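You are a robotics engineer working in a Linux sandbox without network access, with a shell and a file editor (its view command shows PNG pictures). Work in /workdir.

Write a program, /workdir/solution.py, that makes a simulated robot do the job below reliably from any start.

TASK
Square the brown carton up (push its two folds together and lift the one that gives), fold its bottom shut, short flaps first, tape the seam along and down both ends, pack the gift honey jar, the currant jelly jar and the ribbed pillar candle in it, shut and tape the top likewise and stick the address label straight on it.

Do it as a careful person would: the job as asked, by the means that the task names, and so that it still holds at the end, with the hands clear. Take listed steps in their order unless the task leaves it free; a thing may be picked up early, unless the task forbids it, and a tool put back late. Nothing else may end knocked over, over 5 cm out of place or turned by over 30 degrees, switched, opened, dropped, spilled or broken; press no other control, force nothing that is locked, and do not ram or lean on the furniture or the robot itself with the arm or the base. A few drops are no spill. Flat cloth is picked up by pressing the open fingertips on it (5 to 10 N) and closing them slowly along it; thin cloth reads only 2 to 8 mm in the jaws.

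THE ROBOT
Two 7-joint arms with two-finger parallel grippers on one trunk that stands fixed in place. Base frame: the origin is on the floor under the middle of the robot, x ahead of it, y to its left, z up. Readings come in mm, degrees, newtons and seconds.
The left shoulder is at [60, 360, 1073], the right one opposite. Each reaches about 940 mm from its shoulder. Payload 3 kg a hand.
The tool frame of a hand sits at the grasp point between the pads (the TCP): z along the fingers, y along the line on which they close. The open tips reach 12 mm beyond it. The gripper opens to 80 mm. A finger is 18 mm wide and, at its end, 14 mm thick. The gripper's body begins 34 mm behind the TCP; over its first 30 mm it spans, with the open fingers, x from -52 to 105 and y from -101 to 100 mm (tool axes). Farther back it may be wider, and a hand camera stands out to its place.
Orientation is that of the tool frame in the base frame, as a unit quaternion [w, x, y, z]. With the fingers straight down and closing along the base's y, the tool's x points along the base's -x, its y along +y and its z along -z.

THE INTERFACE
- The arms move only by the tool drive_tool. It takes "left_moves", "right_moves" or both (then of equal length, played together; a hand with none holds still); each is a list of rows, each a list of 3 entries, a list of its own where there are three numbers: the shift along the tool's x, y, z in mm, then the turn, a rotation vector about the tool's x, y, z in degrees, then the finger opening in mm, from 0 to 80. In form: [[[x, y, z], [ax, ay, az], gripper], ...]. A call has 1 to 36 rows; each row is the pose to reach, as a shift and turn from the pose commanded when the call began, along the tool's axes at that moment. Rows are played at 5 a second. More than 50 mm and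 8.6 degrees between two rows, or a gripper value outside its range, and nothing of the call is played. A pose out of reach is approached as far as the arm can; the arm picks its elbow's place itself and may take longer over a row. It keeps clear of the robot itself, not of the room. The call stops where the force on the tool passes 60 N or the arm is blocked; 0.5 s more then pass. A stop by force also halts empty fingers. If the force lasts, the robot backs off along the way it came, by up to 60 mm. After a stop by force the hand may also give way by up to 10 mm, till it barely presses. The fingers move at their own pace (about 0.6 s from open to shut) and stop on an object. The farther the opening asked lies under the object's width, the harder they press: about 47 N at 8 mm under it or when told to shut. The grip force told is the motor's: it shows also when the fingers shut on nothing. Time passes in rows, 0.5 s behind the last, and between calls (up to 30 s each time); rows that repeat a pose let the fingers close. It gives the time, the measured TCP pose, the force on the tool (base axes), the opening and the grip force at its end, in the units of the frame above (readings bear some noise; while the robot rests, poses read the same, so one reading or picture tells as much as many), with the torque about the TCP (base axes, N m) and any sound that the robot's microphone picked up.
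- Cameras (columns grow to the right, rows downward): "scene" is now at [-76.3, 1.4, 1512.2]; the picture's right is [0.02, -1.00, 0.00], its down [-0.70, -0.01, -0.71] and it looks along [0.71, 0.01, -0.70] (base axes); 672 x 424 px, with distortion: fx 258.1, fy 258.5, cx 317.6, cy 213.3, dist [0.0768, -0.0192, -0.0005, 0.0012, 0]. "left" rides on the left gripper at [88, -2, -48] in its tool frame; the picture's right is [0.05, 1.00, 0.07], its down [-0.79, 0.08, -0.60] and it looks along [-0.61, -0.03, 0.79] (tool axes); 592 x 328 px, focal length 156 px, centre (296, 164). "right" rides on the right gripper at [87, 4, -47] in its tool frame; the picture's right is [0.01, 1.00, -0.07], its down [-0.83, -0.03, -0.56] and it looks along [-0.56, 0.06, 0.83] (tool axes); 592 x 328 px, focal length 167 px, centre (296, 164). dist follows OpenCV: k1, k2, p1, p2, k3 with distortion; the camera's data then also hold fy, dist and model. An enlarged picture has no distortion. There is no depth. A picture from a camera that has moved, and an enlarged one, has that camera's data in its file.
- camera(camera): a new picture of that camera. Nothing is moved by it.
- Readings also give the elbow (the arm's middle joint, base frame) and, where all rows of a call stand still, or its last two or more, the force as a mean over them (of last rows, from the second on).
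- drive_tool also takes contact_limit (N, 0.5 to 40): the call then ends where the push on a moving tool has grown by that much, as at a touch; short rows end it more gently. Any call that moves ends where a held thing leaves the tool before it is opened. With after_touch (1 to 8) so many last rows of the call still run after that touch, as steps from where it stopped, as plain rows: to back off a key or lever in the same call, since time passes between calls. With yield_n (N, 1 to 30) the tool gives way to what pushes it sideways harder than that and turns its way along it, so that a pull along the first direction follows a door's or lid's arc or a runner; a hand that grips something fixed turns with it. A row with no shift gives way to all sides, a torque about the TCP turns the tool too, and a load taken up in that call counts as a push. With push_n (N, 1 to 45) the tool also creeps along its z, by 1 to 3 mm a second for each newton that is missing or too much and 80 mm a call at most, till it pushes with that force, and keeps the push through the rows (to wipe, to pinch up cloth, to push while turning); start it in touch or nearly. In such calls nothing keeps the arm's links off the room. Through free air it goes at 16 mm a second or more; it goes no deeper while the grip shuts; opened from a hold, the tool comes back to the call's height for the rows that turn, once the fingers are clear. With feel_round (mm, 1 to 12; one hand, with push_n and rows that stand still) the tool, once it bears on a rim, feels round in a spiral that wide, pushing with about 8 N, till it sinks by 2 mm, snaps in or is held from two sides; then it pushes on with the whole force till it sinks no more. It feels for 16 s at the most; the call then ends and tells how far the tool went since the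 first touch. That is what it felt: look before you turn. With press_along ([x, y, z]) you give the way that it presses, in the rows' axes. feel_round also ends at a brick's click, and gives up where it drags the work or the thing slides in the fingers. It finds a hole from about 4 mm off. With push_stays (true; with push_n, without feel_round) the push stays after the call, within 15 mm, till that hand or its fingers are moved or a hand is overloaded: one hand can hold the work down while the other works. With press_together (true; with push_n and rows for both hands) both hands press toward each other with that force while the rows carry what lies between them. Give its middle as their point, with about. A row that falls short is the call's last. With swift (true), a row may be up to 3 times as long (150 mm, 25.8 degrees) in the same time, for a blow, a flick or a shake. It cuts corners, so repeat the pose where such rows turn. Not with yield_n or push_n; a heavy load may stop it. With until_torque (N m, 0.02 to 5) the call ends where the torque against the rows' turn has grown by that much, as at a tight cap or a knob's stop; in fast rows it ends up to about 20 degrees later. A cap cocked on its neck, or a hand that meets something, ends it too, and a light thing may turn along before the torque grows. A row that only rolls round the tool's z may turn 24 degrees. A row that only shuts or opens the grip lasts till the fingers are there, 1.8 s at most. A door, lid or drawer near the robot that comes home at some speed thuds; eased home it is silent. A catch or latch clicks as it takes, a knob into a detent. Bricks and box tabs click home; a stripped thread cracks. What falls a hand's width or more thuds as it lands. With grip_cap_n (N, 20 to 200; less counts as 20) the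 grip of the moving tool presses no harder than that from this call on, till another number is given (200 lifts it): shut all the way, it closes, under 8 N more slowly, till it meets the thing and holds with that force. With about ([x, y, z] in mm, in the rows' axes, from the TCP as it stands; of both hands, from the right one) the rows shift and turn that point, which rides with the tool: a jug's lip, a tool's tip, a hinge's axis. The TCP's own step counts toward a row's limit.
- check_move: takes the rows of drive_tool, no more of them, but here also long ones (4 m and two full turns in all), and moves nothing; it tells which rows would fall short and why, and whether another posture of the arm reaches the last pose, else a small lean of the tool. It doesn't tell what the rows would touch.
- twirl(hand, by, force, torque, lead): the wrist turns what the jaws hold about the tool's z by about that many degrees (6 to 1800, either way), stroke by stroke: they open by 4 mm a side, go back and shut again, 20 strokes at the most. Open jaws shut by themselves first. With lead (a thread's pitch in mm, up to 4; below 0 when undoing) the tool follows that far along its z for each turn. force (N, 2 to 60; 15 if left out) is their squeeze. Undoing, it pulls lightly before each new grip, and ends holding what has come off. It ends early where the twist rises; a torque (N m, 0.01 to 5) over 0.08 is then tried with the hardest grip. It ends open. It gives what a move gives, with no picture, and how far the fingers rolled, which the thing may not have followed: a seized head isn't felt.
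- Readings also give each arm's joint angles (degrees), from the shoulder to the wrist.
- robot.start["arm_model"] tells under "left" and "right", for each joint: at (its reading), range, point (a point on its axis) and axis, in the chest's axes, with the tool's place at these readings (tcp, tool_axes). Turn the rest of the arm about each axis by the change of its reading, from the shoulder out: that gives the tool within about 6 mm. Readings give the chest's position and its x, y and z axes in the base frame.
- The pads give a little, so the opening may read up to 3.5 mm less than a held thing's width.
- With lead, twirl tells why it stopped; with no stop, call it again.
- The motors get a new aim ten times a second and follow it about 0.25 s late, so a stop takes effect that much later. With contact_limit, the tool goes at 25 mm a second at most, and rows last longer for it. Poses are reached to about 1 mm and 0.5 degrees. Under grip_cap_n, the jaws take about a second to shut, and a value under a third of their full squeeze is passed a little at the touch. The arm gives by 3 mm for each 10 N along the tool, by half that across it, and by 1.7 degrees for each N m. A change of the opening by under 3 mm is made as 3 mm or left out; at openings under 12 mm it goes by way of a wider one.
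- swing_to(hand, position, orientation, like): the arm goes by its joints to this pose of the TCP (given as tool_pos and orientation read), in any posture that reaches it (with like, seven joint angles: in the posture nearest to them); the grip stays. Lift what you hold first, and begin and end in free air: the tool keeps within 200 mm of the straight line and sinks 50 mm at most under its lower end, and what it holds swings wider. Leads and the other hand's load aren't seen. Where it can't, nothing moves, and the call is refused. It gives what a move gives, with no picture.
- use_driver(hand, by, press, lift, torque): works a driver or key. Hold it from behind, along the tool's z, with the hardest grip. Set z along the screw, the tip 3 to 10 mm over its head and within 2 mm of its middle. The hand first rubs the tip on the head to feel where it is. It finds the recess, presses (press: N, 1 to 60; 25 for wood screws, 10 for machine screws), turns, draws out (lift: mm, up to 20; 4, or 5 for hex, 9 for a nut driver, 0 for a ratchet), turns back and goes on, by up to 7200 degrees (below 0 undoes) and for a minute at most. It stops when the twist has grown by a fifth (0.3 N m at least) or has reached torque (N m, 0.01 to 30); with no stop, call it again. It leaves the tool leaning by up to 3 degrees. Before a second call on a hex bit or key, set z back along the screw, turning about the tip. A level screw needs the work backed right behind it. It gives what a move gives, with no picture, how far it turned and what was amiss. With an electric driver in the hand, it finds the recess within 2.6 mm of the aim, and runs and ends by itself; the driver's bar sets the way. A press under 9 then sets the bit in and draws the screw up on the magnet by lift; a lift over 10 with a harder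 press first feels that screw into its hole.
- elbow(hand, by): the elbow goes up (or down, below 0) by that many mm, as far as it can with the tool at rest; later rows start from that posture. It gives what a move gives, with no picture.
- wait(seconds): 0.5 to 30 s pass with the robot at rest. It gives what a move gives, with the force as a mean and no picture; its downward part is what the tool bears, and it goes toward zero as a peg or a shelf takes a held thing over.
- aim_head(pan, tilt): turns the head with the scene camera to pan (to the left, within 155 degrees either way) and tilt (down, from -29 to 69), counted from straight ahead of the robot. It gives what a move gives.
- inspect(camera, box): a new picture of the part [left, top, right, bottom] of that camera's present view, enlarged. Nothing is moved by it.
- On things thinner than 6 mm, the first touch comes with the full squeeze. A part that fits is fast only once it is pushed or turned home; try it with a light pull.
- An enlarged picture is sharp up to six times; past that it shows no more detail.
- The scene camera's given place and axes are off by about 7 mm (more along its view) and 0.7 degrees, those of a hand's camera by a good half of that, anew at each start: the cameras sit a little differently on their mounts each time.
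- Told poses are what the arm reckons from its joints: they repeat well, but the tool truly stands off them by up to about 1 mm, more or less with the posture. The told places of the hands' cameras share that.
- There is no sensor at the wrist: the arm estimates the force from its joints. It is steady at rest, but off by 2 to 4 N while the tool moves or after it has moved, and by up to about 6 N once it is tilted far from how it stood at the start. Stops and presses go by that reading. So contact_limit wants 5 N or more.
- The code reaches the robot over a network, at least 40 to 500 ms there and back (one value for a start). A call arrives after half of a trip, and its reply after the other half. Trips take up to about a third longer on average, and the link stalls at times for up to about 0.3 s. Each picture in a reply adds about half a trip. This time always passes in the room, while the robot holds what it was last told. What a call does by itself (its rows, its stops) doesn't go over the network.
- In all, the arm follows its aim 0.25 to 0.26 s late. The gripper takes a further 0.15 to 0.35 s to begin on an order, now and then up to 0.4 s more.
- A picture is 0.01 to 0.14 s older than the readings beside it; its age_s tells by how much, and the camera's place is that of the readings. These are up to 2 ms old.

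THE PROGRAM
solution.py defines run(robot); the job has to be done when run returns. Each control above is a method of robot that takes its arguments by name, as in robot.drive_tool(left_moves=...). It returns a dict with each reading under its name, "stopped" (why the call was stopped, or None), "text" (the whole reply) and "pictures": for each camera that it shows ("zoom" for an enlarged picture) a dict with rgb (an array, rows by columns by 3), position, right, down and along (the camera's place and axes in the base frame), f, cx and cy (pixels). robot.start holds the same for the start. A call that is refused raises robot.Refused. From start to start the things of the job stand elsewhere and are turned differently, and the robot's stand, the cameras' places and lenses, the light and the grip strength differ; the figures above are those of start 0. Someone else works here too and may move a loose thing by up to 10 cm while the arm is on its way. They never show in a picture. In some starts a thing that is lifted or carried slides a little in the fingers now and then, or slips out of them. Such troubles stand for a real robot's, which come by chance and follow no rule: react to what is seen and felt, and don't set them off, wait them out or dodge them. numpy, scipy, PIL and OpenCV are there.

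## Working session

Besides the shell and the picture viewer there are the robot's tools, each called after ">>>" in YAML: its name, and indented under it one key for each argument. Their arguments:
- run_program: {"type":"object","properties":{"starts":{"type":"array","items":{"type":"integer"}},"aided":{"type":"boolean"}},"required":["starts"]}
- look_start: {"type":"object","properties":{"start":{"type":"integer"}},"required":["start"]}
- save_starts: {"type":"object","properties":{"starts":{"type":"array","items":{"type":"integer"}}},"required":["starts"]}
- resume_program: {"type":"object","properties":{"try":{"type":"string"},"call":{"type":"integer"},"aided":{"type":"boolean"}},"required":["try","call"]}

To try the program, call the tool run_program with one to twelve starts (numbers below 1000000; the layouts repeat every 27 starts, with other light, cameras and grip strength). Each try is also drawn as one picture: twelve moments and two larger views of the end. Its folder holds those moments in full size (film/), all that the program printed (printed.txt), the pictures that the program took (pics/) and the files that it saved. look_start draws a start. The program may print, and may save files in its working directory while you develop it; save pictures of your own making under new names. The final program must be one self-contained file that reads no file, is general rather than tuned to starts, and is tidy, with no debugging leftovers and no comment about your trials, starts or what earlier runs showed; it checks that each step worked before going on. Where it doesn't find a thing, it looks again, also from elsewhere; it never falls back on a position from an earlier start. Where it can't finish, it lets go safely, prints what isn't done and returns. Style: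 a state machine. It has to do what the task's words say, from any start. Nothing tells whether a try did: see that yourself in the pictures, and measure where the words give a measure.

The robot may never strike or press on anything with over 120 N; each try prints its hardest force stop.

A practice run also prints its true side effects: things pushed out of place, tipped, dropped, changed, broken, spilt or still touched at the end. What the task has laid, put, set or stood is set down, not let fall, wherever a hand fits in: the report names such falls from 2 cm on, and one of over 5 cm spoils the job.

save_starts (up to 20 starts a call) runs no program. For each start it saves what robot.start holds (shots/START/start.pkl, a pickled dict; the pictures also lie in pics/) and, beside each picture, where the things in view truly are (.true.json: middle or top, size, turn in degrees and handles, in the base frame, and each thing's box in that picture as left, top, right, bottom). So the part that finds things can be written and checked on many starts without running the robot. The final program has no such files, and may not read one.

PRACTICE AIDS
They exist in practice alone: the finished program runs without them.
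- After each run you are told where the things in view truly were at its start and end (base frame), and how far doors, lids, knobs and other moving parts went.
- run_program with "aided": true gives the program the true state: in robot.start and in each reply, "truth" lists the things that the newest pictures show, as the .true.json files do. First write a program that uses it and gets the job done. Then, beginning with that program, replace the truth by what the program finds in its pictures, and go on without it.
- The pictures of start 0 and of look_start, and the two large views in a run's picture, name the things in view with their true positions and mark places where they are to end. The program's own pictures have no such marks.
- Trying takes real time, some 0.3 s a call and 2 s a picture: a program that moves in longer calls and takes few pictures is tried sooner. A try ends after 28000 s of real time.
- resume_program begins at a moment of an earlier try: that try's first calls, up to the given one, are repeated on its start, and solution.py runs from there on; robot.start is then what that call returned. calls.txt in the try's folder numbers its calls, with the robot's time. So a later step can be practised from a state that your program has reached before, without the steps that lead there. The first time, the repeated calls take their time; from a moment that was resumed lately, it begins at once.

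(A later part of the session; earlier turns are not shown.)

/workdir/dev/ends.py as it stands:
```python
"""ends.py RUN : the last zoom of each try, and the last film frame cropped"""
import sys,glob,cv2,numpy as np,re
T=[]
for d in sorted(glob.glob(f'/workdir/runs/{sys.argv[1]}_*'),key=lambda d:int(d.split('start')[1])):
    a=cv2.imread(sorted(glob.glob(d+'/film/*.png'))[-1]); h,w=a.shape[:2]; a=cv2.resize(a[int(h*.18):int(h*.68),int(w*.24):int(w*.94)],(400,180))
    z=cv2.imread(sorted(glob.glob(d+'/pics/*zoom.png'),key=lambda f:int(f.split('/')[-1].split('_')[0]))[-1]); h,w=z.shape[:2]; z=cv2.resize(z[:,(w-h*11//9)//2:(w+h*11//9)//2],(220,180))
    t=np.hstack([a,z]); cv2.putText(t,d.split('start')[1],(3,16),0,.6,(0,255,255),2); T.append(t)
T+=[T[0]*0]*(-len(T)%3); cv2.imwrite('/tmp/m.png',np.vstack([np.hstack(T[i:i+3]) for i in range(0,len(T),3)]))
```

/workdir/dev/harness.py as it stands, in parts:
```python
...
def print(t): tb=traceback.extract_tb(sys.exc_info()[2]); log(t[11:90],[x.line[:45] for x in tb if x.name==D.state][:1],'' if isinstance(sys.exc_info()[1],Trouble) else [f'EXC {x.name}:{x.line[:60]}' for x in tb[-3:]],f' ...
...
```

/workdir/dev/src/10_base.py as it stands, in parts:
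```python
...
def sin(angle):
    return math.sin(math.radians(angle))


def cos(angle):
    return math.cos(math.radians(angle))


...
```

>>> run_program:
  starts: [264817,507263,689154,173906,842571,420689,96437,778025,345112,630978,987603,712346]

```text
start 264817: the program ran to its end; ended at 1315 s after 625 calls; force stops 0; side effects: none; picture: runs/156_start264817/film.png
truly, at the start (base frame, mm): brown carton middle [719.0, -215.0, 745.0], turned -92.0 degrees; gift honey jar middle [610.0, 0.0, 779.0], turned -150.0 degrees; brown carton inside top [677.0, -214.0, 827.0], turned -92.0 degrees; currant jelly jar middle [874.0, 179.0, 779.0], turned -144.0 degrees; ribbed pillar candle middle [697.0, 44.0, 774.0], turned -92.0 degrees; address label middle [831.0, 14.0, 819.0], turned -125.0 degrees; brown carton back bottom flap middle [626.0, -372.0, 755.0], turned to 0.0 degrees (shut 90.0, open 0.0); brown carton front bottom flap middle [630.0, -213.0, 745.0], turned to 0.0 degrees (shut 90.0, open 0.0); brown carton left bottom flap middle [635.0, -183.0, 752.0], turned to 0.0 degrees (shut 90.0, open 0.0); brown carton right bottom flap middle [629.0, -403.0, 748.0], turned to -0.0 degrees (shut 90.0, open 0.0); brown carton back wall middle [715.0, -375.0, 755.0], turned to 178.0 degrees (shut 90.0, open 0.0); brown carton left wall middle [720.0, -185.0, 752.0], turned to 2.0 degrees (shut 90.0, open 0.0); parcel string ball middle [766.0, 198.0, 774.0], turned -38.0 degrees; brown carton back top flap middle [804.0, -377.0, 755.0], turned to 0.0 degrees (shut 90.0, open 0.0); brown carton left top flap middle [805.0, -187.0, 752.0], turned to 0.0 degrees (shut 90.0, open 0.0); brown carton front top flap middle [808.0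, -218.0, 745.0], turned to 0.0 degrees (shut 90.0, open 0.0)
truly, at the end (base frame, mm): brown carton middle [719.0, -77.0, 793.0], turned -29.0 degrees; gift honey jar middle [721.0, -179.0, 786.0], turned -153.0 degrees; brown carton inside top [679.0, -149.0, 751.0], turned -29.0 degrees; currant jelly jar middle [637.0, -135.0, 786.0], turned 125.0 degrees; ribbed pillar candle middle [697.0, -117.0, 777.0], turned 95.0 degrees; address label middle [699.0, -115.0, 844.0], turned -118.0 degrees
truly, parts that move: brown carton back bottom flap turns from 90 (shut) to 0 (open) degrees: 0 at the start, -4.7 to 90.3 on the way, 90 at the end; brown carton front bottom flap turns from 90 (shut) to 0 (open) degrees: 0 at the start, -135.3 to 90.3 on the way, 90 at the end; brown carton left bottom flap turns from 90 (shut) to 0 (open) degrees: 0 at the start, -0.8 to 116.3 on the way, 89.7 at the end; brown carton right bottom flap turns from 90 (shut) to 0 (open) degrees: -0 at the start, -0 to 112.1 on the way, 89.7 at the end; brown carton back wall turns from 90 (shut) to 0 (open) degrees: 178 at the start, 45 to 178 on the way, 91.3 at the end; brown carton left wall turns from 90 (shut) to 0 (open) degrees: 2 at the start, 2 to 135 on the way, 88.7 at the end; brown carton back top flap turns from 90 (shut) to 0 (open) degrees: 0 at the start, -134.1 to 90.3 on the way, 90.1 at the end; brown carton left top flap turns from 90 (shut) to 0 (open) degrees: 0 at the start, -42 to 101 on the way, 89.9 at the end
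The parcel is ready.

start 507263: the program ran to its end; ended at 1485 s after 646 calls; force stops 0; side effects: none; picture: runs/156_start507263/film.png
truly, at the start (base frame, mm): brown carton middle [738.0, -308.0, 733.0], turned -87.0 degrees; gift honey jar middle [664.0, -61.0, 766.0], turned 17.0 degrees; brown carton inside top [696.0, -310.0, 815.0], turned -87.0 degrees; currant jelly jar middle [886.0, 61.0, 766.0], turned -82.0 degrees; ribbed pillar candle middle [720.0, 119.0, 761.0], turned 103.0 degrees; address label middle [851.0, -83.0, 807.0], turned -108.0 degrees; brown carton left bottom flap middle [652.0, -282.0, 740.0], turned to 0.0 degrees (shut 90.0, open 0.0); brown carton front bottom flap middle [650.0, -313.0, 733.0], turned to 0.0 degrees (shut 90.0, open 0.0); brown carton back bottom flap middle [659.0, -472.0, 743.0], turned to 0.0 degrees (shut 90.0, open 0.0)
truly, at the end (base frame, mm): brown carton middle [716.0, -120.0, 781.0], turned -30.0 degrees; gift honey jar middle [712.0, -220.0, 773.0], turned -165.0 degrees; brown carton inside top [674.0, -190.0, 739.0], turned -30.0 degrees; currant jelly jar middle [631.0, -174.0, 773.0], turned -163.0 degrees; ribbed pillar candle middle [695.0, -159.0, 765.0], turned 99.0 degrees; address label middle [694.0, -157.0, 831.0], turned -120.0 degrees
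truly, parts that move: brown carton left bottom flap turns from 90 (shut) to 0 (open) degrees: 0 at the start, -0.4 to 115.6 on the way, 89.7 at the end; brown carton front bottom flap turns from 90 (shut) to 0 (open) degrees: 0 at the start, -134.9 to 90.3 on the way, 90 at the end; brown carton back bottom flap turns from 90 (shut) to 0 (open) degrees: 0 at the start, -5.1 to 90.3 on the way, 90 at the end; brown carton left wall turns from 90 (shut) to 0 (open) degrees: 2 at the start, 2 to 135 on the way, 88.1 at the end; brown carton back wall turns from 90 (shut) to 0 (open) degrees: 178 at the start, 45 to 178 on the way, 91.9 at the end; brown carton back top flap turns from 90 (shut) to 0 (open) degrees: 0 at the start, -131.5 to 90.3 on the way, 90.1 at the end; brown carton left top flap turns from 90 (shut) to 0 (open) degrees: 0 at the start, -40.5 to 101 on the way, 89.9 at the end; brown carton right bottom flap turns from 90 (shut) to 0 (open) degrees: -0 at the start, -0 to 111.9 on the way, 89.7 at the end
The parcel is ready.

start 689154: the program ran to its end; ended at 1551 s after 698 calls; force stops 0; side effects: none; picture: runs/156_start689154/film.png
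truly, at the start (base frame, mm): brown carton middle [717.0, -391.0, 748.0], turned -71.0 degrees; gift honey jar middle [776.0, 47.0, 782.0], turned 165.0 degrees; brown carton inside top [677.0, -405.0, 830.0], turned -71.0 degrees; currant jelly jar middle [683.0, 3.0, 782.0], turned 177.0 degrees; ribbed pillar candle middle [695.0, -139.0, 777.0], turned 160.0 degrees; address label middle [871.0, -102.0, 822.0], turned -94.0 degrees; label feeder middle [897.0, -104.0, 784.0], turned -94.0 degrees; brown carton left bottom flap middle [626.0, -390.0, 755.0], turned to 0.0 degrees (shut 90.0, open 0.0); parcel string ball middle [876.0, 200.0, 777.0], turned -80.0 degrees
truly, at the end (base frame, mm): brown carton middle [694.0, -161.0, 796.0], turned -28.0 degrees; gift honey jar middle [613.0, -218.0, 789.0], turned -161.0 degrees; brown carton inside top [655.0, -233.0, 754.0], turned -28.0 degrees; currant jelly jar middle [694.0, -263.0, 789.0], turned -146.0 degrees; ribbed pillar candle middle [674.0, -201.0, 780.0], turned 151.0 degrees; address label middle [672.0, -199.0, 847.0], turned -118.0 degrees
truly, parts that move: brown carton left bottom flap turns from 90 (shut) to 0 (open) degrees: 0 at the start, -0.6 to 115 on the way, 89.7 at the end; brown carton left wall turns from 90 (shut) to 0 (open) degrees: 2 at the start, 2 to 135 on the way, 88.7 at the end; brown carton front bottom flap turns from 90 (shut) to 0 (open) degrees: 0 at the start, -134.7 to 90.3 on the way, 90 at the end; brown carton left top flap turns from 90 (shut) to 0 (open) degrees: 0 at the start, -32.6 to 101 on the way, 89.9 at the end; brown carton front top flap turns from 90 (shut) to 0 (open) degrees: 0 at the start, -98.9 to 90.3 on the way, 90.2 at the end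; brown carton back bottom flap turns from 90 (shut) to 0 (open) degrees: 0 at the start, -4.7 to 90.3 on the way, 90 at the end; brown carton back wall turns from 90 (shut) to 0 (open) degrees: 178 at the start, 45 to 178 on the way, 91.3 at the end; brown carton back top flap turns from 90 (shut) to 0 (open) degrees: 0 at the start, -134.4 to 90.3 on the way, 90.1 at the end
Trouble in clear_way: stopped in row 5 (left hand): the held thing left the tool; the commanded pose is now the measured one
Trouble in fetch_gun: stopped in row 8 (right hand): the held thing left the tool; the commanded pose is now the measured one
The parcel is ready.

start 173906: the program ran to its end; ended at 1364 s after 626 calls; force stops 0; side effects: none; picture: runs/156_start173906/film.png
truly, at the start (base frame, mm): brown carton middle [739.0, -136.0, 751.0], turned -81.0 degrees; gift honey jar middle [715.0, 217.0, 784.0], turned 152.0 degrees; brown carton inside top [698.0, -143.0, 832.0], turned -81.0 degrees; currant jelly jar middle [624.0, 158.0, 784.0], turned 143.0 degrees; ribbed pillar candle middle [646.0, 60.0, 779.0], turned 127.0 degrees; address label middle [863.0, 175.0, 824.0], turned -101.0 degrees; brown carton left bottom flap middle [651.0, -120.0, 757.0], turned to 0.0 degrees (shut 90.0, open 0.0); brown carton front bottom flap middle [652.0, -150.0, 751.0], turned to 0.0 degrees (shut 90.0, open 0.0); brown carton back bottom flap middle [678.0, -308.0, 760.0], turned to 0.0 degrees (shut 90.0, open 0.0); brown carton left wall middle [734.0, -106.0, 757.0], turned to 2.0 degrees (shut 90.0, open 0.0); brown carton back wall middle [765.0, -294.0, 760.0], turned to 178.0 degrees (shut 90.0, open 0.0); parcel string ball middle [844.0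, 409.0, 779.0], turned -84.0 degrees; brown carton left top flap middle [818.0, -93.0, 757.0], turned to 0.0 degrees (shut 90.0, open 0.0); brown carton front top flap middle [827.0, -122.0, 751.0], turned to 0.0 degrees (shut 90.0, open 0.0); brown carton back top flap middle [853.0, -279.0, 760.0], turned to 0.0 degrees (shut 90.0, open 0.0); label feeder middle [888.0, 170.0, 786.0], turned -101.0 degrees
truly, at the end (base frame, mm): brown carton middle [720.0, -74.0, 799.0], turned -30.0 degrees; gift honey jar middle [714.0, -176.0, 791.0], turned -39.0 degrees; brown carton inside top [679.0, -145.0, 757.0], turned -30.0 degrees; currant jelly jar middle [636.0, -131.0, 791.0], turned 134.0 degrees; ribbed pillar candle middle [699.0, -113.0, 782.0], turned 117.0 degrees; address label middle [694.0, -109.0, 849.0], turned -120.0 degrees
truly, parts that move: brown carton left bottom flap turns from 90 (shut) to 0 (open) degrees: 0 at the start, -0.7 to 117.3 on the way, 89.7 at the end; brown carton front bottom flap turns from 90 (shut) to 0 (open) degrees: 0 at the start, -134.3 to 90.3 on the way, 90 at the end; brown carton back bottom flap turns from 90 (shut) to 0 (open) degrees: 0 at the start, -3.9 to 90.3 on the way, 90 at the end; brown carton left wall turns from 90 (shut) to 0 (open) degrees: 2 at the start, 2 to 135 on the way, 88.1 at the end; brown carton back wall turns from 90 (shut) to 0 (open) degrees: 178 at the start, 45 to 178 on the way, 91.9 at the end; brown carton left top flap turns from 90 (shut) to 0 (open) degrees: 0 at the start, -31.4 to 101 on the way, 89.9 at the end; brown carton front top flap turns from 90 (shut) to 0 (open) degrees: 0 at the start, -96.7 to 90.3 on the way, 90.2 at the end; brown carton back top flap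 turns from 90 (shut) to 0 (open) degrees: 0 at the start, -135.5 to 90.3 on the way, 90.1 at the end
The parcel is ready.

start 842571: the program ran to its end; ended at 1293 s after 626 calls; force stops 0; side effects: parcel label is still touched; picture: runs/156_start842571/film.png
truly, at the start (base frame, mm): gift honey jar middle [807.0, 313.0, 765.0], turned -30.0 degrees; brown carton inside top [646.0, -42.0, 814.0], turned -86.0 degrees; currant jelly jar middle [709.0, 159.0, 765.0], turned -72.0 degrees; ribbed pillar candle middle [638.0, 315.0, 760.0], turned -141.0 degrees; address label middle [903.0, 125.0, 805.0], turned -94.0 degrees; brown carton back bottom flap middle [611.0, -205.0, 741.0], turned to 0.0 degrees (shut 90.0, open 0.0); brown carton back wall middle [699.0, -198.0, 741.0], turned to 178.0 degrees (shut 90.0, open 0.0); brown carton front bottom flap middle [599.0, -45.0, 732.0], turned to 0.0 degrees (shut 90.0, open 0.0); brown carton left bottom flap middle [601.0, -15.0, 739.0], turned to 0.0 degrees (shut 90.0, open 0.0); brown carton left wall middle [686.0, -9.0, 739.0], turned to 2.0 degrees (shut 90.0, open 0.0); brown carton back top flap middle [788.0, -192.0, 741.0], turned to 0.0 degrees (shut 90.0, open 0.0); brown carton front top flap middle [776.0, -32.0, 732.0], turned to 0.0 degrees (shut 90.0, open 0.0); brown carton left top flap middle [770.0, -3.0, 739.0], turned to 0.0 degrees (shut 90.0, open 0.0)
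truly, at the end (base frame, mm): brown carton middle [732.0, -76.0, 780.0], turned -29.0 degrees; gift honey jar middle [735.0, -179.0, 772.0], turned 142.0 degrees; brown carton inside top [693.0, -148.0, 738.0], turned -29.0 degrees; currant jelly jar middle [652.0, -134.0, 772.0], turned -73.0 degrees; ribbed pillar candle middle [713.0, -117.0, 764.0], turned -140.0 degrees; address label middle [392.0, 411.0, 1236.0], turned 87.0 degrees
truly, parts that move: brown carton back bottom flap turns from 90 (shut) to 0 (open) degrees: 0 at the start, -5.9 to 90.3 on the way, 90 at the end; brown carton back wall turns from 90 (shut) to 0 (open) degrees: 178 at the start, 45 to 178 on the way, 91.7 at the end; brown carton front bottom flap turns from 90 (shut) to 0 (open) degrees: 0 at the start, -134.2 to 90.3 on the way, 90 at the end; brown carton left bottom flap turns from 90 (shut) to 0 (open) degrees: 0 at the start, -0.4 to 114.4 on the way, 89.7 at the end; brown carton left wall turns from 90 (shut) to 0 (open) degrees: 2 at the start, 2 to 135 on the way, 88.3 at the end; brown carton back top flap turns from 90 (shut) to 0 (open) degrees: 0 at the start, -132 to 90.3 on the way, 90.1 at the end; brown carton front top flap turns from 90 (shut) to 0 (open) degrees: 0 at the start, -99.2 to 90.3 on the way, 90.2 at the end; brown carton left top flap turns from 90 (shut) to 0 (open) degrees: 0 at the start, -40.8 to 101 on the way, 89.9 at the end
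Trouble in pack: stopped in row 4 (left hand): the held thing left the tool; the commanded pose is now the measured one
Trouble in check_label: the label does not lie flat on the lid
Trouble in make_room: the address label is not to be seen
Trouble in make_room: the address label is not to be seen
Trouble in make_room: the address label is not to be seen
Not done: labelling

start 420689: the program ran to its end; ended at 1708 s after 661 calls; force stops 0; side effects: none; picture: runs/156_start420689/film.png
truly, at the start (base frame, mm): brown carton middle [696.0, -253.0, 751.0], turned -98.0 degrees; gift honey jar middle [735.0, -84.0, 784.0], turned 71.0 degrees; brown carton inside top [654.0, -247.0, 833.0], turned -98.0 degrees; currant jelly jar middle [754.0, 133.0, 784.0], turned 48.0 degrees; ribbed pillar candle middle [701.0, 3.0, 779.0], turned 50.0 degrees; address label middle [849.0, 10.0, 825.0], turned -117.0 degrees; parcel string ball middle [737.0, 223.0, 779.0], turned -70.0 degrees; brown carton back bottom flap middle [585.0, -399.0, 761.0], turned to 0.0 degrees (shut 90.0, open 0.0); brown carton back wall middle [673.0, -412.0, 761.0], turned to 178.0 degrees (shut 90.0, open 0.0); brown carton front bottom flap middle [608.0, -241.0, 751.0], turned to 0.0 degrees (shut 90.0, open 0.0); brown carton left bottom flap middle [616.0, -211.0, 758.0], turned to 0.0 degrees (shut 90.0, open 0.0); brown carton back top flap middle [760.0, -425.0, 761.0], turned to 0.0 degrees (shut 90.0, open 0.0); brown carton left wall middle [700.0, -224.0, 758.0], turned to 2.0 degrees (shut 90.0, open 0.0); brown carton left top flap middle [784.0, -236.0, 758.0], turned to 0.0 degrees (shut 90.0, open 0.0); label feeder middle [872.0, -2.0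, 787.0], turned -117.0 degrees; red tape gun middle [747.0, -644.0, 778.0], turned 11.0 degrees
truly, at the end (base frame, mm): brown carton middle [711.0, -78.0, 799.0], turned -29.0 degrees; gift honey jar middle [713.0, -181.0, 791.0], turned 115.0 degrees; brown carton inside top [671.0, -149.0, 757.0], turned -29.0 degrees; currant jelly jar middle [632.0, -136.0, 791.0], turned 47.0 degrees; ribbed pillar candle middle [693.0, -118.0, 783.0], turned 50.0 degrees; address label middle [683.0, -112.0, 849.0], turned -119.0 degrees
truly, parts that move: brown carton back bottom flap turns from 90 (shut) to 0 (open) degrees: 0 at the start, -3.8 to 90.3 on the way, 90 at the end; brown carton back wall turns from 90 (shut) to 0 (open) degrees: 178 at the start, 45 to 178 on the way, 91.8 at the end; brown carton front bottom flap turns from 90 (shut) to 0 (open) degrees: 0 at the start, -134.4 to 90.3 on the way, 90 at the end; brown carton left bottom flap turns from 90 (shut) to 0 (open) degrees: 0 at the start, -0.8 to 113.8 on the way, 89.7 at the end; brown carton back top flap turns from 90 (shut) to 0 (open) degrees: 0 at the start, -132.9 to 90.3 on the way, 90.1 at the end; brown carton left wall turns from 90 (shut) to 0 (open) degrees: 2 at the start, 2 to 135 on the way, 88.2 at the end; brown carton left top flap turns from 90 (shut) to 0 (open) degrees: 0 at the start, -40.6 to 101 on the way, 89.9 at the end; brown carton front top flap turns from 90 (shut) to 0 (open) degrees: 0 at the start, -98.9 to 90.3 on the way, 90.2 at the end
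Trouble in tape: stopped in row 5 (right hand): the held thing left the tool; the commanded pose is now the measured one
Trouble in return_gun: stopped in row 36 (right hand): the held thing left the tool; the commanded pose is now the measured one
The parcel is ready.

start 96437: the program ran to its end; ended at 1399 s after 597 calls; force stops 0; side effects: none; picture: runs/156_start96437/film.png
truly, at the start (base frame, mm): brown carton middle [696.0, -221.0, 748.0], turned -71.0 degrees; gift honey jar middle [787.0, 144.0, 781.0], turned 169.0 degrees; brown carton inside top [656.0, -235.0, 830.0], turned -71.0 degrees; currant jelly jar middle [650.0, 179.0, 781.0], turned -1.0 degrees; ribbed pillar candle middle [661.0, -42.0, 776.0], turned -127.0 degrees; address label middle [818.0, 25.0, 822.0], turned -94.0 degrees; brown carton left bottom flap middle [606.0, -221.0, 755.0], turned to 0.0 degrees (shut 90.0, open 0.0); brown carton front bottom flap middle [612.0, -251.0, 748.0], turned to 0.0 degrees (shut 90.0, open 0.0); brown carton back bottom flap middle [664.0, -402.0, 758.0], turned to 0.0 degrees (shut 90.0, open 0.0); brown carton left wall middle [686.0, -193.0, 755.0], turned to 2.0 degrees (shut 90.0, open 0.0); brown carton back wall middle [748.0, -372.0, 758.0], turned to 178.0 degrees (shut 90.0, open 0.0); parcel string ball middle [762.0, 296.0, 777.0], turned -113.0 degrees; brown carton left top flap middle [766.0, -165.0, 755.0], turned to 0.0 degrees (shut 90.0, open 0.0)
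truly, at the end (base frame, mm): brown carton middle [722.0, -75.0, 796.0], turned -30.0 degrees; gift honey jar middle [716.0, -177.0, 789.0], turned -14.0 degrees; brown carton inside top [681.0, -145.0, 754.0], turned -30.0 degrees; currant jelly jar middle [640.0, -130.0, 789.0], turned -4.0 degrees; ribbed pillar candle middle [697.0, -116.0, 780.0], turned 44.0 degrees; address label middle [695.0, -110.0, 846.0], turned -120.0 degrees
truly, parts that move: brown carton left bottom flap turns from 90 (shut) to 0 (open) degrees: 0 at the start, -1.2 to 114.8 on the way, 89.7 at the end; brown carton front bottom flap turns from 90 (shut) to 0 (open) degrees: 0 at the start, -134.5 to 90.3 on the way, 90 at the end; brown carton back bottom flap turns from 90 (shut) to 0 (open) degrees: 0 at the start, -3.8 to 90.3 on the way, 90 at the end; brown carton left wall turns from 90 (shut) to 0 (open) degrees: 2 at the start, 2 to 135 on the way, 88.1 at the end; brown carton back wall turns from 90 (shut) to 0 (open) degrees: 178 at the start, 45 to 178 on the way, 91.9 at the end; brown carton left top flap turns from 90 (shut) to 0 (open) degrees: 0 at the start, -40.5 to 101 on the way, 89.9 at the end; brown carton front top flap turns from 90 (shut) to 0 (open) degrees: 0 at the start, -97.1 to 90.3 on the way, 90.2 at the end; brown carton right bottom flap turns from 90 (shut) to 0 (open) degrees: -0 at the start, -0 to 112.6 on the way, 89.7 at the end
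Trouble in pack: stopped in row 5 (right hand): the held thing left the tool; the commanded pose is now the measured one
The parcel is ready.

start 778025: the program ran to its end; ended at 1272 s after 581 calls; force stops 0; side effects: none; picture: runs/156_start778025/film.png
truly, at the start (base frame, mm): brown carton middle [696.0, -221.0, 748.0], turned -71.0 degrees; gift honey jar middle [787.0, 144.0, 781.0], turned 169.0 degrees; brown carton inside top [656.0, -235.0, 830.0], turned -71.0 degrees; currant jelly jar middle [650.0, 179.0, 781.0], turned -1.0 degrees; ribbed pillar candle middle [661.0, -42.0, 776.0], turned -127.0 degrees; address label middle [818.0, 25.0, 822.0], turned -94.0 degrees; parcel string ball middle [762.0, 296.0, 777.0], turned -113.0 degrees; label feeder middle [844.0, 23.0, 784.0], turned -94.0 degrees; brown carton back bottom flap middle [664.0, -402.0, 758.0], turned to 0.0 degrees (shut 90.0, open 0.0); brown carton front bottom flap middle [612.0, -251.0, 748.0], turned to 0.0 degrees (shut 90.0, open 0.0); brown carton left bottom flap middle [606.0, -221.0, 755.0], turned to 0.0 degrees (shut 90.0, open 0.0); brown carton back wall middle [748.0, -372.0, 758.0], turned to 178.0 degrees (shut 90.0, open 0.0); brown carton left wall middle [686.0, -193.0, 755.0], turned to 2.0 degrees (shut 90.0, open 0.0); brown carton back top flap middle [832.0, -343.0, 758.0], turned to 0.0 degrees (shut 90.0, open 0.0); brown carton left top flap middle [766.0, -165.0, 755.0], turned to 0.0 degrees (shut 90.0, open 0.0); red tape gun middle [770.0, -557.0, 775.0], turned 24.0 degrees
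truly, at the end (base frame, mm): brown carton middle [727.0, -81.0, 796.0], turned -28.0 degrees; gift honey jar middle [726.0, -186.0, 789.0], turned -21.0 degrees; brown carton inside top [688.0, -153.0, 754.0], turned -28.0 degrees; currant jelly jar middle [645.0, -138.0, 789.0], turned -11.0 degrees; ribbed pillar candle middle [709.0, -119.0, 780.0], turned 50.0 degrees; address label middle [705.0, -119.0, 846.0], turned -118.0 degrees
truly, parts that move: brown carton back bottom flap turns from 90 (shut) to 0 (open) degrees: 0 at the start, -3.9 to 90.3 on the way, 90 at the end; brown carton front bottom flap turns from 90 (shut) to 0 (open) degrees: 0 at the start, -133 to 90.3 on the way, 90 at the end; brown carton left bottom flap turns from 90 (shut) to 0 (open) degrees: 0 at the start, -0.7 to 117.4 on the way, 89.7 at the end; brown carton back wall turns from 90 (shut) to 0 (open) degrees: 178 at the start, 45 to 178 on the way, 91.5 at the end; brown carton left wall turns from 90 (shut) to 0 (open) degrees: 2 at the start, 2 to 135 on the way, 88.5 at the end; brown carton back top flap turns from 90 (shut) to 0 (open) degrees: 0 at the start, -134.3 to 90.3 on the way, 90.1 at the end; brown carton left top flap turns from 90 (shut) to 0 (open) degrees: 0 at the start, -29.2 to 101 on the way, 89.9 at the end; brown carton front top flap turns from 90 (shut) to 0 (open) degrees: 0 at the start, -97.9 to 90.3 on the way, 90.2 at the end
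The parcel is ready.

start 345112: the program ran to its end; ended at 1442 s after 663 calls; force stops 0; side effects: none; picture: runs/156_start345112/film.png
truly, at the start (base frame, mm): brown carton middle [688.0, -150.0, 746.0], turned -84.0 degrees; gift honey jar middle [641.0, 241.0, 779.0], turned 21.0 degrees; brown carton inside top [646.0, -155.0, 828.0], turned -84.0 degrees; currant jelly jar middle [572.0, 112.0, 779.0], turned 30.0 degrees; ribbed pillar candle middle [659.0, 75.0, 774.0], turned -4.0 degrees; address label middle [806.0, 36.0, 820.0], turned -96.0 degrees; parcel string ball middle [745.0, 290.0, 775.0], turned -150.0 degrees; brown carton front bottom flap middle [599.0, -160.0, 746.0], turned to 0.0 degrees (shut 90.0, open 0.0); brown carton left bottom flap middle [600.0, -130.0, 753.0], turned to 0.0 degrees (shut 90.0, open 0.0); brown carton back bottom flap middle [617.0, -319.0, 756.0], turned to 0.0 degrees (shut 90.0, open 0.0); brown carton left wall middle [684.0, -120.0, 753.0], turned to 2.0 degrees (shut 90.0, open 0.0); brown carton back wall middle [705.0, -309.0, 756.0], turned to 178.0 degrees (shut 90.0, open 0.0); label feeder middle [832.0, 33.0, 782.0], turned -96.0 degrees; brown carton left top flap middle [769.0, -111.0, 753.0], turned to 0.0 degrees (shut 90.0, open 0.0); brown carton front top flap middle [776.0, -140.0, 746.0], turned to 0.0 degrees (shut 90.0, open 0.0); brown carton back top flap middle [794.0, -299.0, 756.0], turned to 0.0 degrees (shut 90.0, open 0.0)
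truly, at the end (base frame, mm): brown carton middle [713.0, -79.0, 794.0], turned -31.0 degrees; gift honey jar middle [628.0, -134.0, 787.0], turned 19.0 degrees; brown carton inside top [671.0, -150.0, 752.0], turned -31.0 degrees; currant jelly jar middle [710.0, -182.0, 787.0], turned 28.0 degrees; ribbed pillar candle middle [693.0, -119.0, 778.0], turned 41.0 degrees; address label middle [687.0, -115.0, 844.0], turned -120.0 degrees
truly, parts that move: brown carton front bottom flap turns from 90 (shut) to 0 (open) degrees: 0 at the start, -132.6 to 90.3 on the way, 90 at the end; brown carton left bottom flap turns from 90 (shut) to 0 (open) degrees: 0 at the start, -0.8 to 113.1 on the way, 89.7 at the end; brown carton back bottom flap turns from 90 (shut) to 0 (open) degrees: 0 at the start, -5.8 to 90.3 on the way, 90 at the end; brown carton left wall turns from 90 (shut) to 0 (open) degrees: 2 at the start, 2 to 135 on the way, 88.3 at the end; brown carton back wall turns from 90 (shut) to 0 (open) degrees: 178 at the start, 45 to 178 on the way, 91.7 at the end; brown carton left top flap turns from 90 (shut) to 0 (open) degrees: 0 at the start, -42.1 to 101 on the way, 89.9 at the end; brown carton front top flap turns from 90 (shut) to 0 (open) degrees: 0 at the start, -99.4 to 90.3 on the way, 90.2 at the end; brown carton back top flap turns from 90 (shut) to 0 (open) degrees: 0 at the start, -132.7 to 90.3 on the way, 90.1 at the end
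Trouble in fetch_gun: stopped in row 19 (right hand): the held thing left the tool; the commanded pose is now the measured one
Trouble in fetch_gun: stopped in row 7 (right hand): the held thing left the tool; the commanded pose is now the measured one
The parcel is ready.

start 630978: the program ran to its end; ended at 1373 s after 575 calls; force stops 0; side effects: none; picture: runs/156_start630978/film.png
truly, at the start (base frame, mm): brown carton middle [647.0, -114.0, 738.0], turned -91.0 degrees; gift honey jar middle [637.0, 263.0, 771.0], turned 73.0 degrees; brown carton inside top [605.0, -113.0, 820.0], turned -91.0 degrees; currant jelly jar middle [774.0, 178.0, 771.0], turned 115.0 degrees; ribbed pillar candle middle [675.0, 74.0, 766.0], turned 143.0 degrees; address label middle [853.0, 103.0, 811.0], turned -93.0 degrees; brown carton left bottom flap middle [563.0, -82.0, 745.0], turned to 0.0 degrees (shut 90.0, open 0.0); brown carton front bottom flap middle [558.0, -113.0, 738.0], turned to 0.0 degrees (shut 90.0, open 0.0); brown carton back bottom flap middle [556.0, -272.0, 748.0], turned to 0.0 degrees (shut 90.0, open 0.0); brown carton left wall middle [648.0, -84.0, 745.0], turned to 2.0 degrees (shut 90.0, open 0.0); parcel string ball middle [806.0, 387.0, 766.0], turned -64.0 degrees; brown carton back wall middle [644.0, -274.0, 748.0], turned to 178.0 degrees (shut 90.0, open 0.0); brown carton left top flap middle [733.0, -86.0, 745.0], turned to 0.0 degrees (shut 90.0, open 0.0); brown carton front top flap middle [736.0, -116.0, 738.0], turned to 0.0 degrees (shut 90.0, open 0.0); brown carton back top flap middle [733.0, -276.0, 748.0], turned to 0.0 degrees (shut 90.0, open 0.0)
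truly, at the end (base frame, mm): brown carton middle [712.0, -76.0, 786.0], turned -30.0 degrees; gift honey jar middle [714.0, -181.0, 778.0], turned -117.0 degrees; brown carton inside top [672.0, -147.0, 744.0], turned -30.0 degrees; currant jelly jar middle [628.0, -133.0, 778.0], turned 105.0 degrees; ribbed pillar candle middle [691.0, -119.0, 770.0], turned 135.0 degrees; address label middle [682.0, -111.0, 836.0], turned -120.0 degrees
truly, parts that move: brown carton left bottom flap turns from 90 (shut) to 0 (open) degrees: 0 at the start, -0.1 to 118 on the way, 89.7 at the end; brown carton front bottom flap turns from 90 (shut) to 0 (open) degrees: 0 at the start, -135.8 to 90.3 on the way, 90 at the end; brown carton back bottom flap turns from 90 (shut) to 0 (open) degrees: 0 at the start, -3.1 to 90.3 on the way, 90 at the end; brown carton left wall turns from 90 (shut) to 0 (open) degrees: 2 at the start, 2 to 135 on the way, 88.2 at the end; brown carton back wall turns from 90 (shut) to 0 (open) degrees: 178 at the start, 45 to 178 on the way, 91.8 at the end; brown carton left top flap turns from 90 (shut) to 0 (open) degrees: 0 at the start, -41.5 to 101 on the way, 89.9 at the end; brown carton front top flap turns from 90 (shut) to 0 (open) degrees: 0 at the start, -100.8 to 90.3 on the way, 90.2 at the end; brown carton back top flap turns from 90 (shut) to 0 (open) degrees: 0 at the start, -135.4 to 90.3 on the way, 90.1 at the end
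The parcel is ready.

start 987603: the program ran to its end; ended at 1234 s after 596 calls; force stops 0; side effects: none; picture: runs/156_start987603/film.png
truly, at the start (base frame, mm): brown carton middle [659.0, -261.0, 743.0], turned -84.0 degrees; gift honey jar middle [647.0, -104.0, 776.0], turned 111.0 degrees; brown carton inside top [617.0, -266.0, 824.0], turned -84.0 degrees; currant jelly jar middle [735.0, 127.0, 776.0], turned -146.0 degrees; ribbed pillar candle middle [731.0, -111.0, 771.0], turned 93.0 degrees; address label middle [877.0, -29.0, 816.0], turned -68.0 degrees; brown carton left bottom flap middle [571.0, -240.0, 749.0], turned to 0.0 degrees (shut 90.0, open 0.0); brown carton front bottom flap middle [570.0, -270.0, 743.0], turned to 0.0 degrees (shut 90.0, open 0.0); brown carton back bottom flap middle [586.0, -429.0, 752.0], turned to 0.0 degrees (shut 90.0, open 0.0); parcel string ball middle [898.0, 224.0, 771.0], turned -59.0 degrees; brown carton left wall middle [656.0, -231.0, 749.0], turned to 2.0 degrees (shut 90.0, open 0.0); label feeder middle [901.0, -19.0, 778.0], turned -68.0 degrees; brown carton back wall middle [674.0, -421.0, 752.0], turned to 178.0 degrees (shut 90.0, open 0.0); brown carton left top flap middle [740.0, -223.0, 749.0], turned to 0.0 degrees (shut 90.0, open 0.0); brown carton front top flap middle [747.0, -253.0, 743.0], turned to 0.0 degrees (shut 90.0, open 0.0); brown carton back top flap middle [763.0, -412.0, 752.0], turned to 0.0 degrees (shut 90.0, open 0.0)
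truly, at the end (base frame, mm): brown carton middle [689.0, -172.0, 791.0], turned -29.0 degrees; gift honey jar middle [689.0, -275.0, 783.0], turned 109.0 degrees; brown carton inside top [649.0, -243.0, 749.0], turned -29.0 degrees; currant jelly jar middle [608.0, -230.0, 783.0], turned -148.0 degrees; ribbed pillar candle middle [669.0, -212.0, 774.0], turned 93.0 degrees; address label middle [666.0, -210.0, 841.0], turned -119.0 degrees
truly, parts that move: brown carton left bottom flap turns from 90 (shut) to 0 (open) degrees: 0 at the start, -0.4 to 114.9 on the way, 89.7 at the end; brown carton front bottom flap turns from 90 (shut) to 0 (open) degrees: 0 at the start, -134.3 to 90.3 on the way, 90 at the end; brown carton back bottom flap turns from 90 (shut) to 0 (open) degrees: 0 at the start, -5.4 to 90.3 on the way, 90 at the end; brown carton left wall turns from 90 (shut) to 0 (open) degrees: 2 at the start, 2 to 135 on the way, 88.3 at the end; brown carton back wall turns from 90 (shut) to 0 (open) degrees: 178 at the start, 45 to 178 on the way, 91.7 at the end; brown carton left top flap turns from 90 (shut) to 0 (open) degrees: 0 at the start, -40.3 to 101 on the way, 89.9 at the end; brown carton front top flap turns from 90 (shut) to 0 (open) degrees: 0 at the start, -99.1 to 90.3 on the way, 90.2 at the end; brown carton back top flap turns from 90 (shut) to 0 (open) degrees: 0 at the start, -131.4 to 90.3 on the way, 90.1 at the end
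The parcel is ready.

start 712346: the program ran to its end; ended at 1420 s after 673 calls; force stops 0; side effects: none; picture: runs/156_start712346/film.png
truly, at the start (base frame, mm): brown carton middle [770.0, -205.0, 750.0], turned -103.0 degrees; gift honey jar middle [814.0, 135.0, 783.0], turned 177.0 degrees; brown carton inside top [729.0, -196.0, 831.0], turned -103.0 degrees; currant jelly jar middle [656.0, 23.0, 783.0], turned 64.0 degrees; ribbed pillar candle middle [703.0, 75.0, 778.0], turned -101.0 degrees; address label middle [830.0, 26.0, 823.0], turned -85.0 degrees; parcel string ball middle [796.0, 332.0, 778.0], turned -116.0 degrees; brown carton back bottom flap middle [648.0, -341.0, 759.0], turned to 0.0 degrees (shut 90.0, open 0.0); label feeder middle [856.0, 28.0, 785.0], turned -85.0 degrees; brown carton front bottom flap middle [684.0, -185.0, 750.0], turned to 0.0 degrees (shut 90.0, open 0.0); brown carton left bottom flap middle [694.0, -157.0, 756.0], turned to 0.0 degrees (shut 90.0, open 0.0)
truly, at the end (base frame, mm): brown carton middle [719.0, -83.0, 798.0], turned -29.0 degrees; gift honey jar middle [636.0, -140.0, 790.0], turned 86.0 degrees; brown carton inside top [679.0, -154.0, 756.0], turned -29.0 degrees; currant jelly jar middle [719.0, -186.0, 790.0], turned 63.0 degrees; ribbed pillar candle middle [699.0, -122.0, 781.0], turned -96.0 degrees; address label middle [692.0, -119.0, 848.0], turned -120.0 degrees
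truly, parts that move: brown carton back bottom flap turns from 90 (shut) to 0 (open) degrees: 0 at the start, -6.4 to 90.3 on the way, 90 at the end; brown carton front bottom flap turns from 90 (shut) to 0 (open) degrees: 0 at the start, -132.2 to 90.3 on the way, 90 at the end; brown carton left bottom flap turns from 90 (shut) to 0 (open) degrees: 0 at the start, -0.1 to 90.3 on the way, 89.7 at the end; brown carton left wall turns from 90 (shut) to 0 (open) degrees: 2 at the start, 2 to 135 on the way, 88.9 at the end; brown carton back wall turns from 90 (shut) to 0 (open) degrees: 178 at the start, 45 to 178 on the way, 91.1 at the end; brown carton right bottom flap turns from 90 (shut) to 0 (open) degrees: -0 at the start, -0 to 118 on the way, 89.7 at the end; brown carton back top flap turns from 90 (shut) to 0 (open) degrees: 0 at the start, -130.6 to 90.3 on the way, 90.1 at the end; brown carton front top flap turns from 90 (shut) to 0 (open) degrees: 0 at the start, -101.2 to 90.3 on the way, 90.2 at the end
Trouble in fold_short: a hand met something in its way
The parcel is ready.
```

```bash
cd /workdir/dev; python ends.py 156; cp /tmp/m.png /tmp/ends156.png; R=../runs/156_start842571; tail -52 $R/calls.txt | cut -c1-20 | sed 's/ s / /' | tr '\n' ';'; ls $R/pics | grep png | tail -24 | tr '\n' ' '; cat src/57_label.py; sed -n '/def take_label/,$p' src/60_job.py
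```

```text
575 1208.3 drive_t;576 1211.6 swing_t;577 1214.9 drive_t;578 1216.4 drive_t;579 1218.1 drive_t;580 1219.5 drive_t;581 1220.7 drive_t;582 1223.2 drive_t;583 1225.2 drive_t;584 1228.0 drive_t;585 1229.5 drive_t;586 1233.5 swing_t;587 1235.1 drive_t;588 1237.1 drive_t;589 1238.5 drive_t;590 1239.7 drive_t;591 1241.3 drive_t;592 1243.1 drive_t;593 1244.5 drive_t;594 1245.7 drive_t;595 1247.5 drive_t;596 1249.5 drive_t;597 1250.9 drive_t;598 1252.3 drive_t;599 1254.1 drive_t;600 1257.4 swing_t;601 1257.5 inspect;602 1258.7 inspect;603 1260.4 wait;604 1261.2 drive_t;605 1262.0 drive_t;606 1262.2 inspect;607 1265.6 drive_t;608 1265.7 inspect;609 1268.6 drive_t;610 1270.2 wait;611 1271.0 drive_t;612 1271.8 drive_t;613 1271.9 inspect;614 1275.2 drive_t;615 1275.3 inspect;616 1278.2 drive_t;617 1279.8 wait;618 1280.6 drive_t;619 1281.4 drive_t;620 1281.5 inspect;621 1284.8 drive_t;622 1285.0 inspect;623 1288.6 drive_t;624 1290.2 wait;625 1291.8 drive_t;626 1292.6 drive_t;527_zoom.png 528_zoom.png 529_zoom.png 530_zoom.png 535_zoom.png 541_zoom.png 607_zoom.png 608_zoom.png 609_zoom.png 610_zoom.png 611_zoom.png 612_zoom.png 616_zoom.png 620_zoom.png 621_zoom.png 627_zoom.png 657_zoom.png 658_zoom.png 662_zoom.png 664_zoom.png 669_zoom.png 671_zoom.png 676_zoom.png 678_zoom.png 

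# ---------------------------------------------------------------- the label
# Its place is given as a Box: its middle, and the way from its free end to the end that rests on the feeder.

OVERHANG, PINCHED = 28.5, 15.0


def label_place(box):
    return Box(box.at(-5, 38, LID), box.yaw)


def shove_script(box, travel):
    """The open right hand draws the shut carton to the right by its left wall."""
    def fingers(travel):
        point = box.at(0, HALF_WIDTH - travel, LID - 28)
        return Pose.touching(point, axes(-Z, x=-box.v), (FINGER_HALF_WIDTH, 0, FINGER_END), 56)

    return {"approach": rights([fingers(-10).up(60)]),
            "push": rights([fingers(-10), fingers(travel)]),
            "leave": rights([fingers(travel - 10), fingers(travel - 10).up(70)])}


def label_script(label, place):
    """The left hand, pointing down and ahead, peels the label off its feeder and brings it down on its place."""
    def pinch(label):
        R = axes(label.u * cos(40) - Z * sin(40), x=label.v)
        return Pose.touching(label.at(OVERHANG - LABEL_HALF_LENGTH), R, (0, 0, FINGER_END + OVERHANG - PINCHED), 0)

    take, lay = pinch(label).up(5), pinch(place)
    laid = lay.by(place.u * 3 + Z * 17)
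    return {"approach": lefts([take.by(Z * 80 - label.u * 45).jaws(50), take.by(-label.u * 40).jaws(50)]),
            "reach": lefts([take.jaws(50)]),
            "peel": lefts([take.by(Z * 50 + label.u * 16), take.by(Z * 120 + label.u * 16)]),
            "carry": lefts([lay.by(place.u * 34 + Z * 100)]),
            "lay": lefts([lay.by(place.u * ahead + Z * up) for ahead, up in ((34, 70), (18, 52), (7, 32))] + [laid]),
            "let go": lefts([laid.by(-place.u * 35).jaws(10)]),
            "leave": lefts([laid.by(Z * 30 - place.u * 80 + place.v * 90).jaws(10),
                            laid.by(Z * 100 - place.u * 90 + place.v * 220).jaws(10)])}


def dab_script(place, lean, labelling):
    """The right hand presses the label on from its far end to the near one; the left lets go after the first dab."""
    def finger(along):
        R = axes(leaning(place.u, lean), x=place.u)
        return Pose.touching(place.at(along), R, (FINGER_HALF_WIDTH, 0, FINGER_END), 24)

    return {"approach": [(labelling["lay"][-1][0], finger(44).by(Z * 90 + place.u * 30)), (None, finger(44).up(12))],
            "first dab": rights([finger(44)]),
            "let go": labelling["let go"] + labelling["leave"],
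            "dabs": rights([finger(along) for along in (14, -14, -44)])}
    def take_label(self):
        bot = self.bot
        self.labelling = script = bot.begin([label_script(self.label, label_place(self.box))])
        bot.both(script["approach"], step=25)
        bot.reach(script["reach"])
        bot.jaws("left", 0, grip_cap_n=25)
        bot.both(script["peel"], step=6, hold=2)
        require(not self.eyes.label_near(self.label, "left"), "the label has stayed on its feeder")
        bot.both(script["carry"], step=20, hold=2)
        return "stick_label"

    def stick_label(self):
        bot, script, place = self.bot, self.labelling, label_place(self.box)
        bot.both(script["lay"], step=8, hold=2)
        dabbing = bot.begin([dab_script(place, lean, script) for lean in (25, 18, 10)], staying=["left"])
        bot.both(dabbing["approach"], step=25)
        self.dab(dabbing["first dab"])
        bot.jaws("left", 10)
        bot.both(script["let go"], step=6)
        bot.both(script["leave"], step=25)
        bot.park("left")
        self.dab(dabbing["dabs"])
        bot.shift("right", Z * 80, step=20)
        bot.park()
        return "check_label"

    def dab(self, dabs):
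        bot = self.bot
        for _, dab in dabs:
            bot.go("right", bot.aim["right"].up(10), dab.up(10), step=10, hold=1)
            require(bot.touch("right", -Z * 25), "the lid is not felt under the label")
            bot.bear("right", 14)

    def check_label(self):
        self.see(SHUT)
        label = self.eyes.label_near(label_place(self.box))
        require(label, "the label does not lie flat on the lid")
        if abs(wrap(label.yaw - self.box.yaw, 180)) < 6:
            self.done("labelling")
        return "end"


def run(robot):
    Job(robot).run()
```

View /tmp/ends156.png

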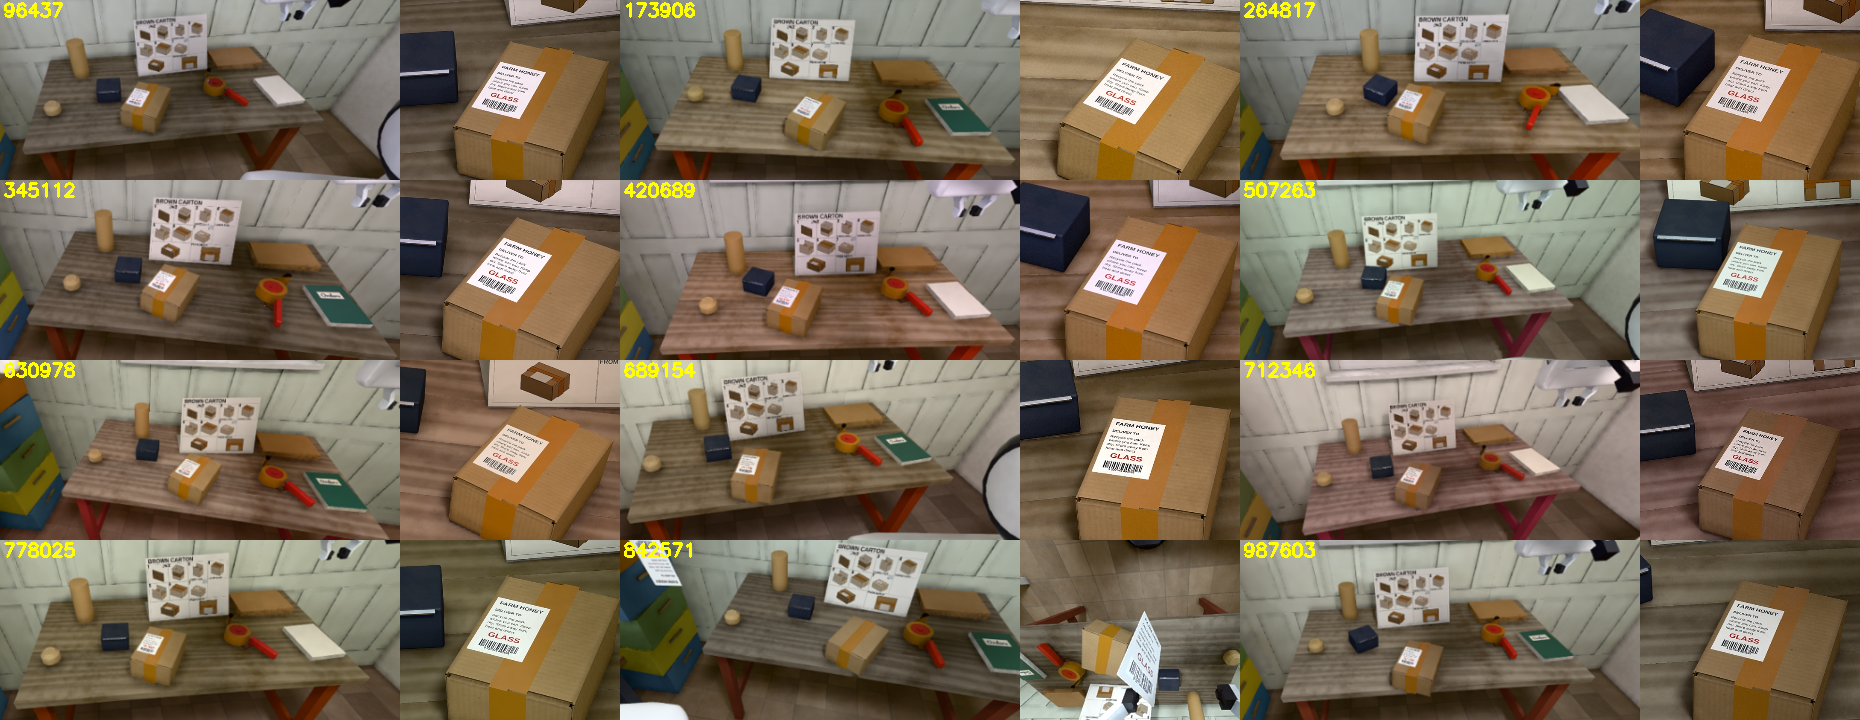

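```bash
cd /workdir/dev; cat > ../solution.py <<'E'
import numpy as np
from scipy.spatial.transform import Rotation
def run(robot):
    s=robot.start; w,x,y,z=s['left_orientation']; R=Rotation.from_quat([x,y,z,w]).as_matrix()
    u=np.array([np.cos(np.radians(-29)),np.sin(np.radians(-29)),0]); Z=np.array([0,0,1.]); v=np.cross(Z,u)
    def show():
        c=robot.camera(camera='left'); robot.camera(camera='right')
        print(*[c[k] for k in('left_tool_pos','left_force','right_tool_pos','right_force')],[(t['centre'],t['yaw'],t['tilt']) for t in (c['truth'] if isinstance(c['truth'],list) else c['truth']['things']) if 'address' in t['name']])
    show()
    robot.drive_tool(left_moves=[[[0,0,0],[0,0,0],10]]); show()
    robot.drive_tool(left_moves=[[list(R.T@(-u*35*(i+1)/6)),[0,0,0],10] for i in range(6)]); show()
E
```

```text
(no output)
```

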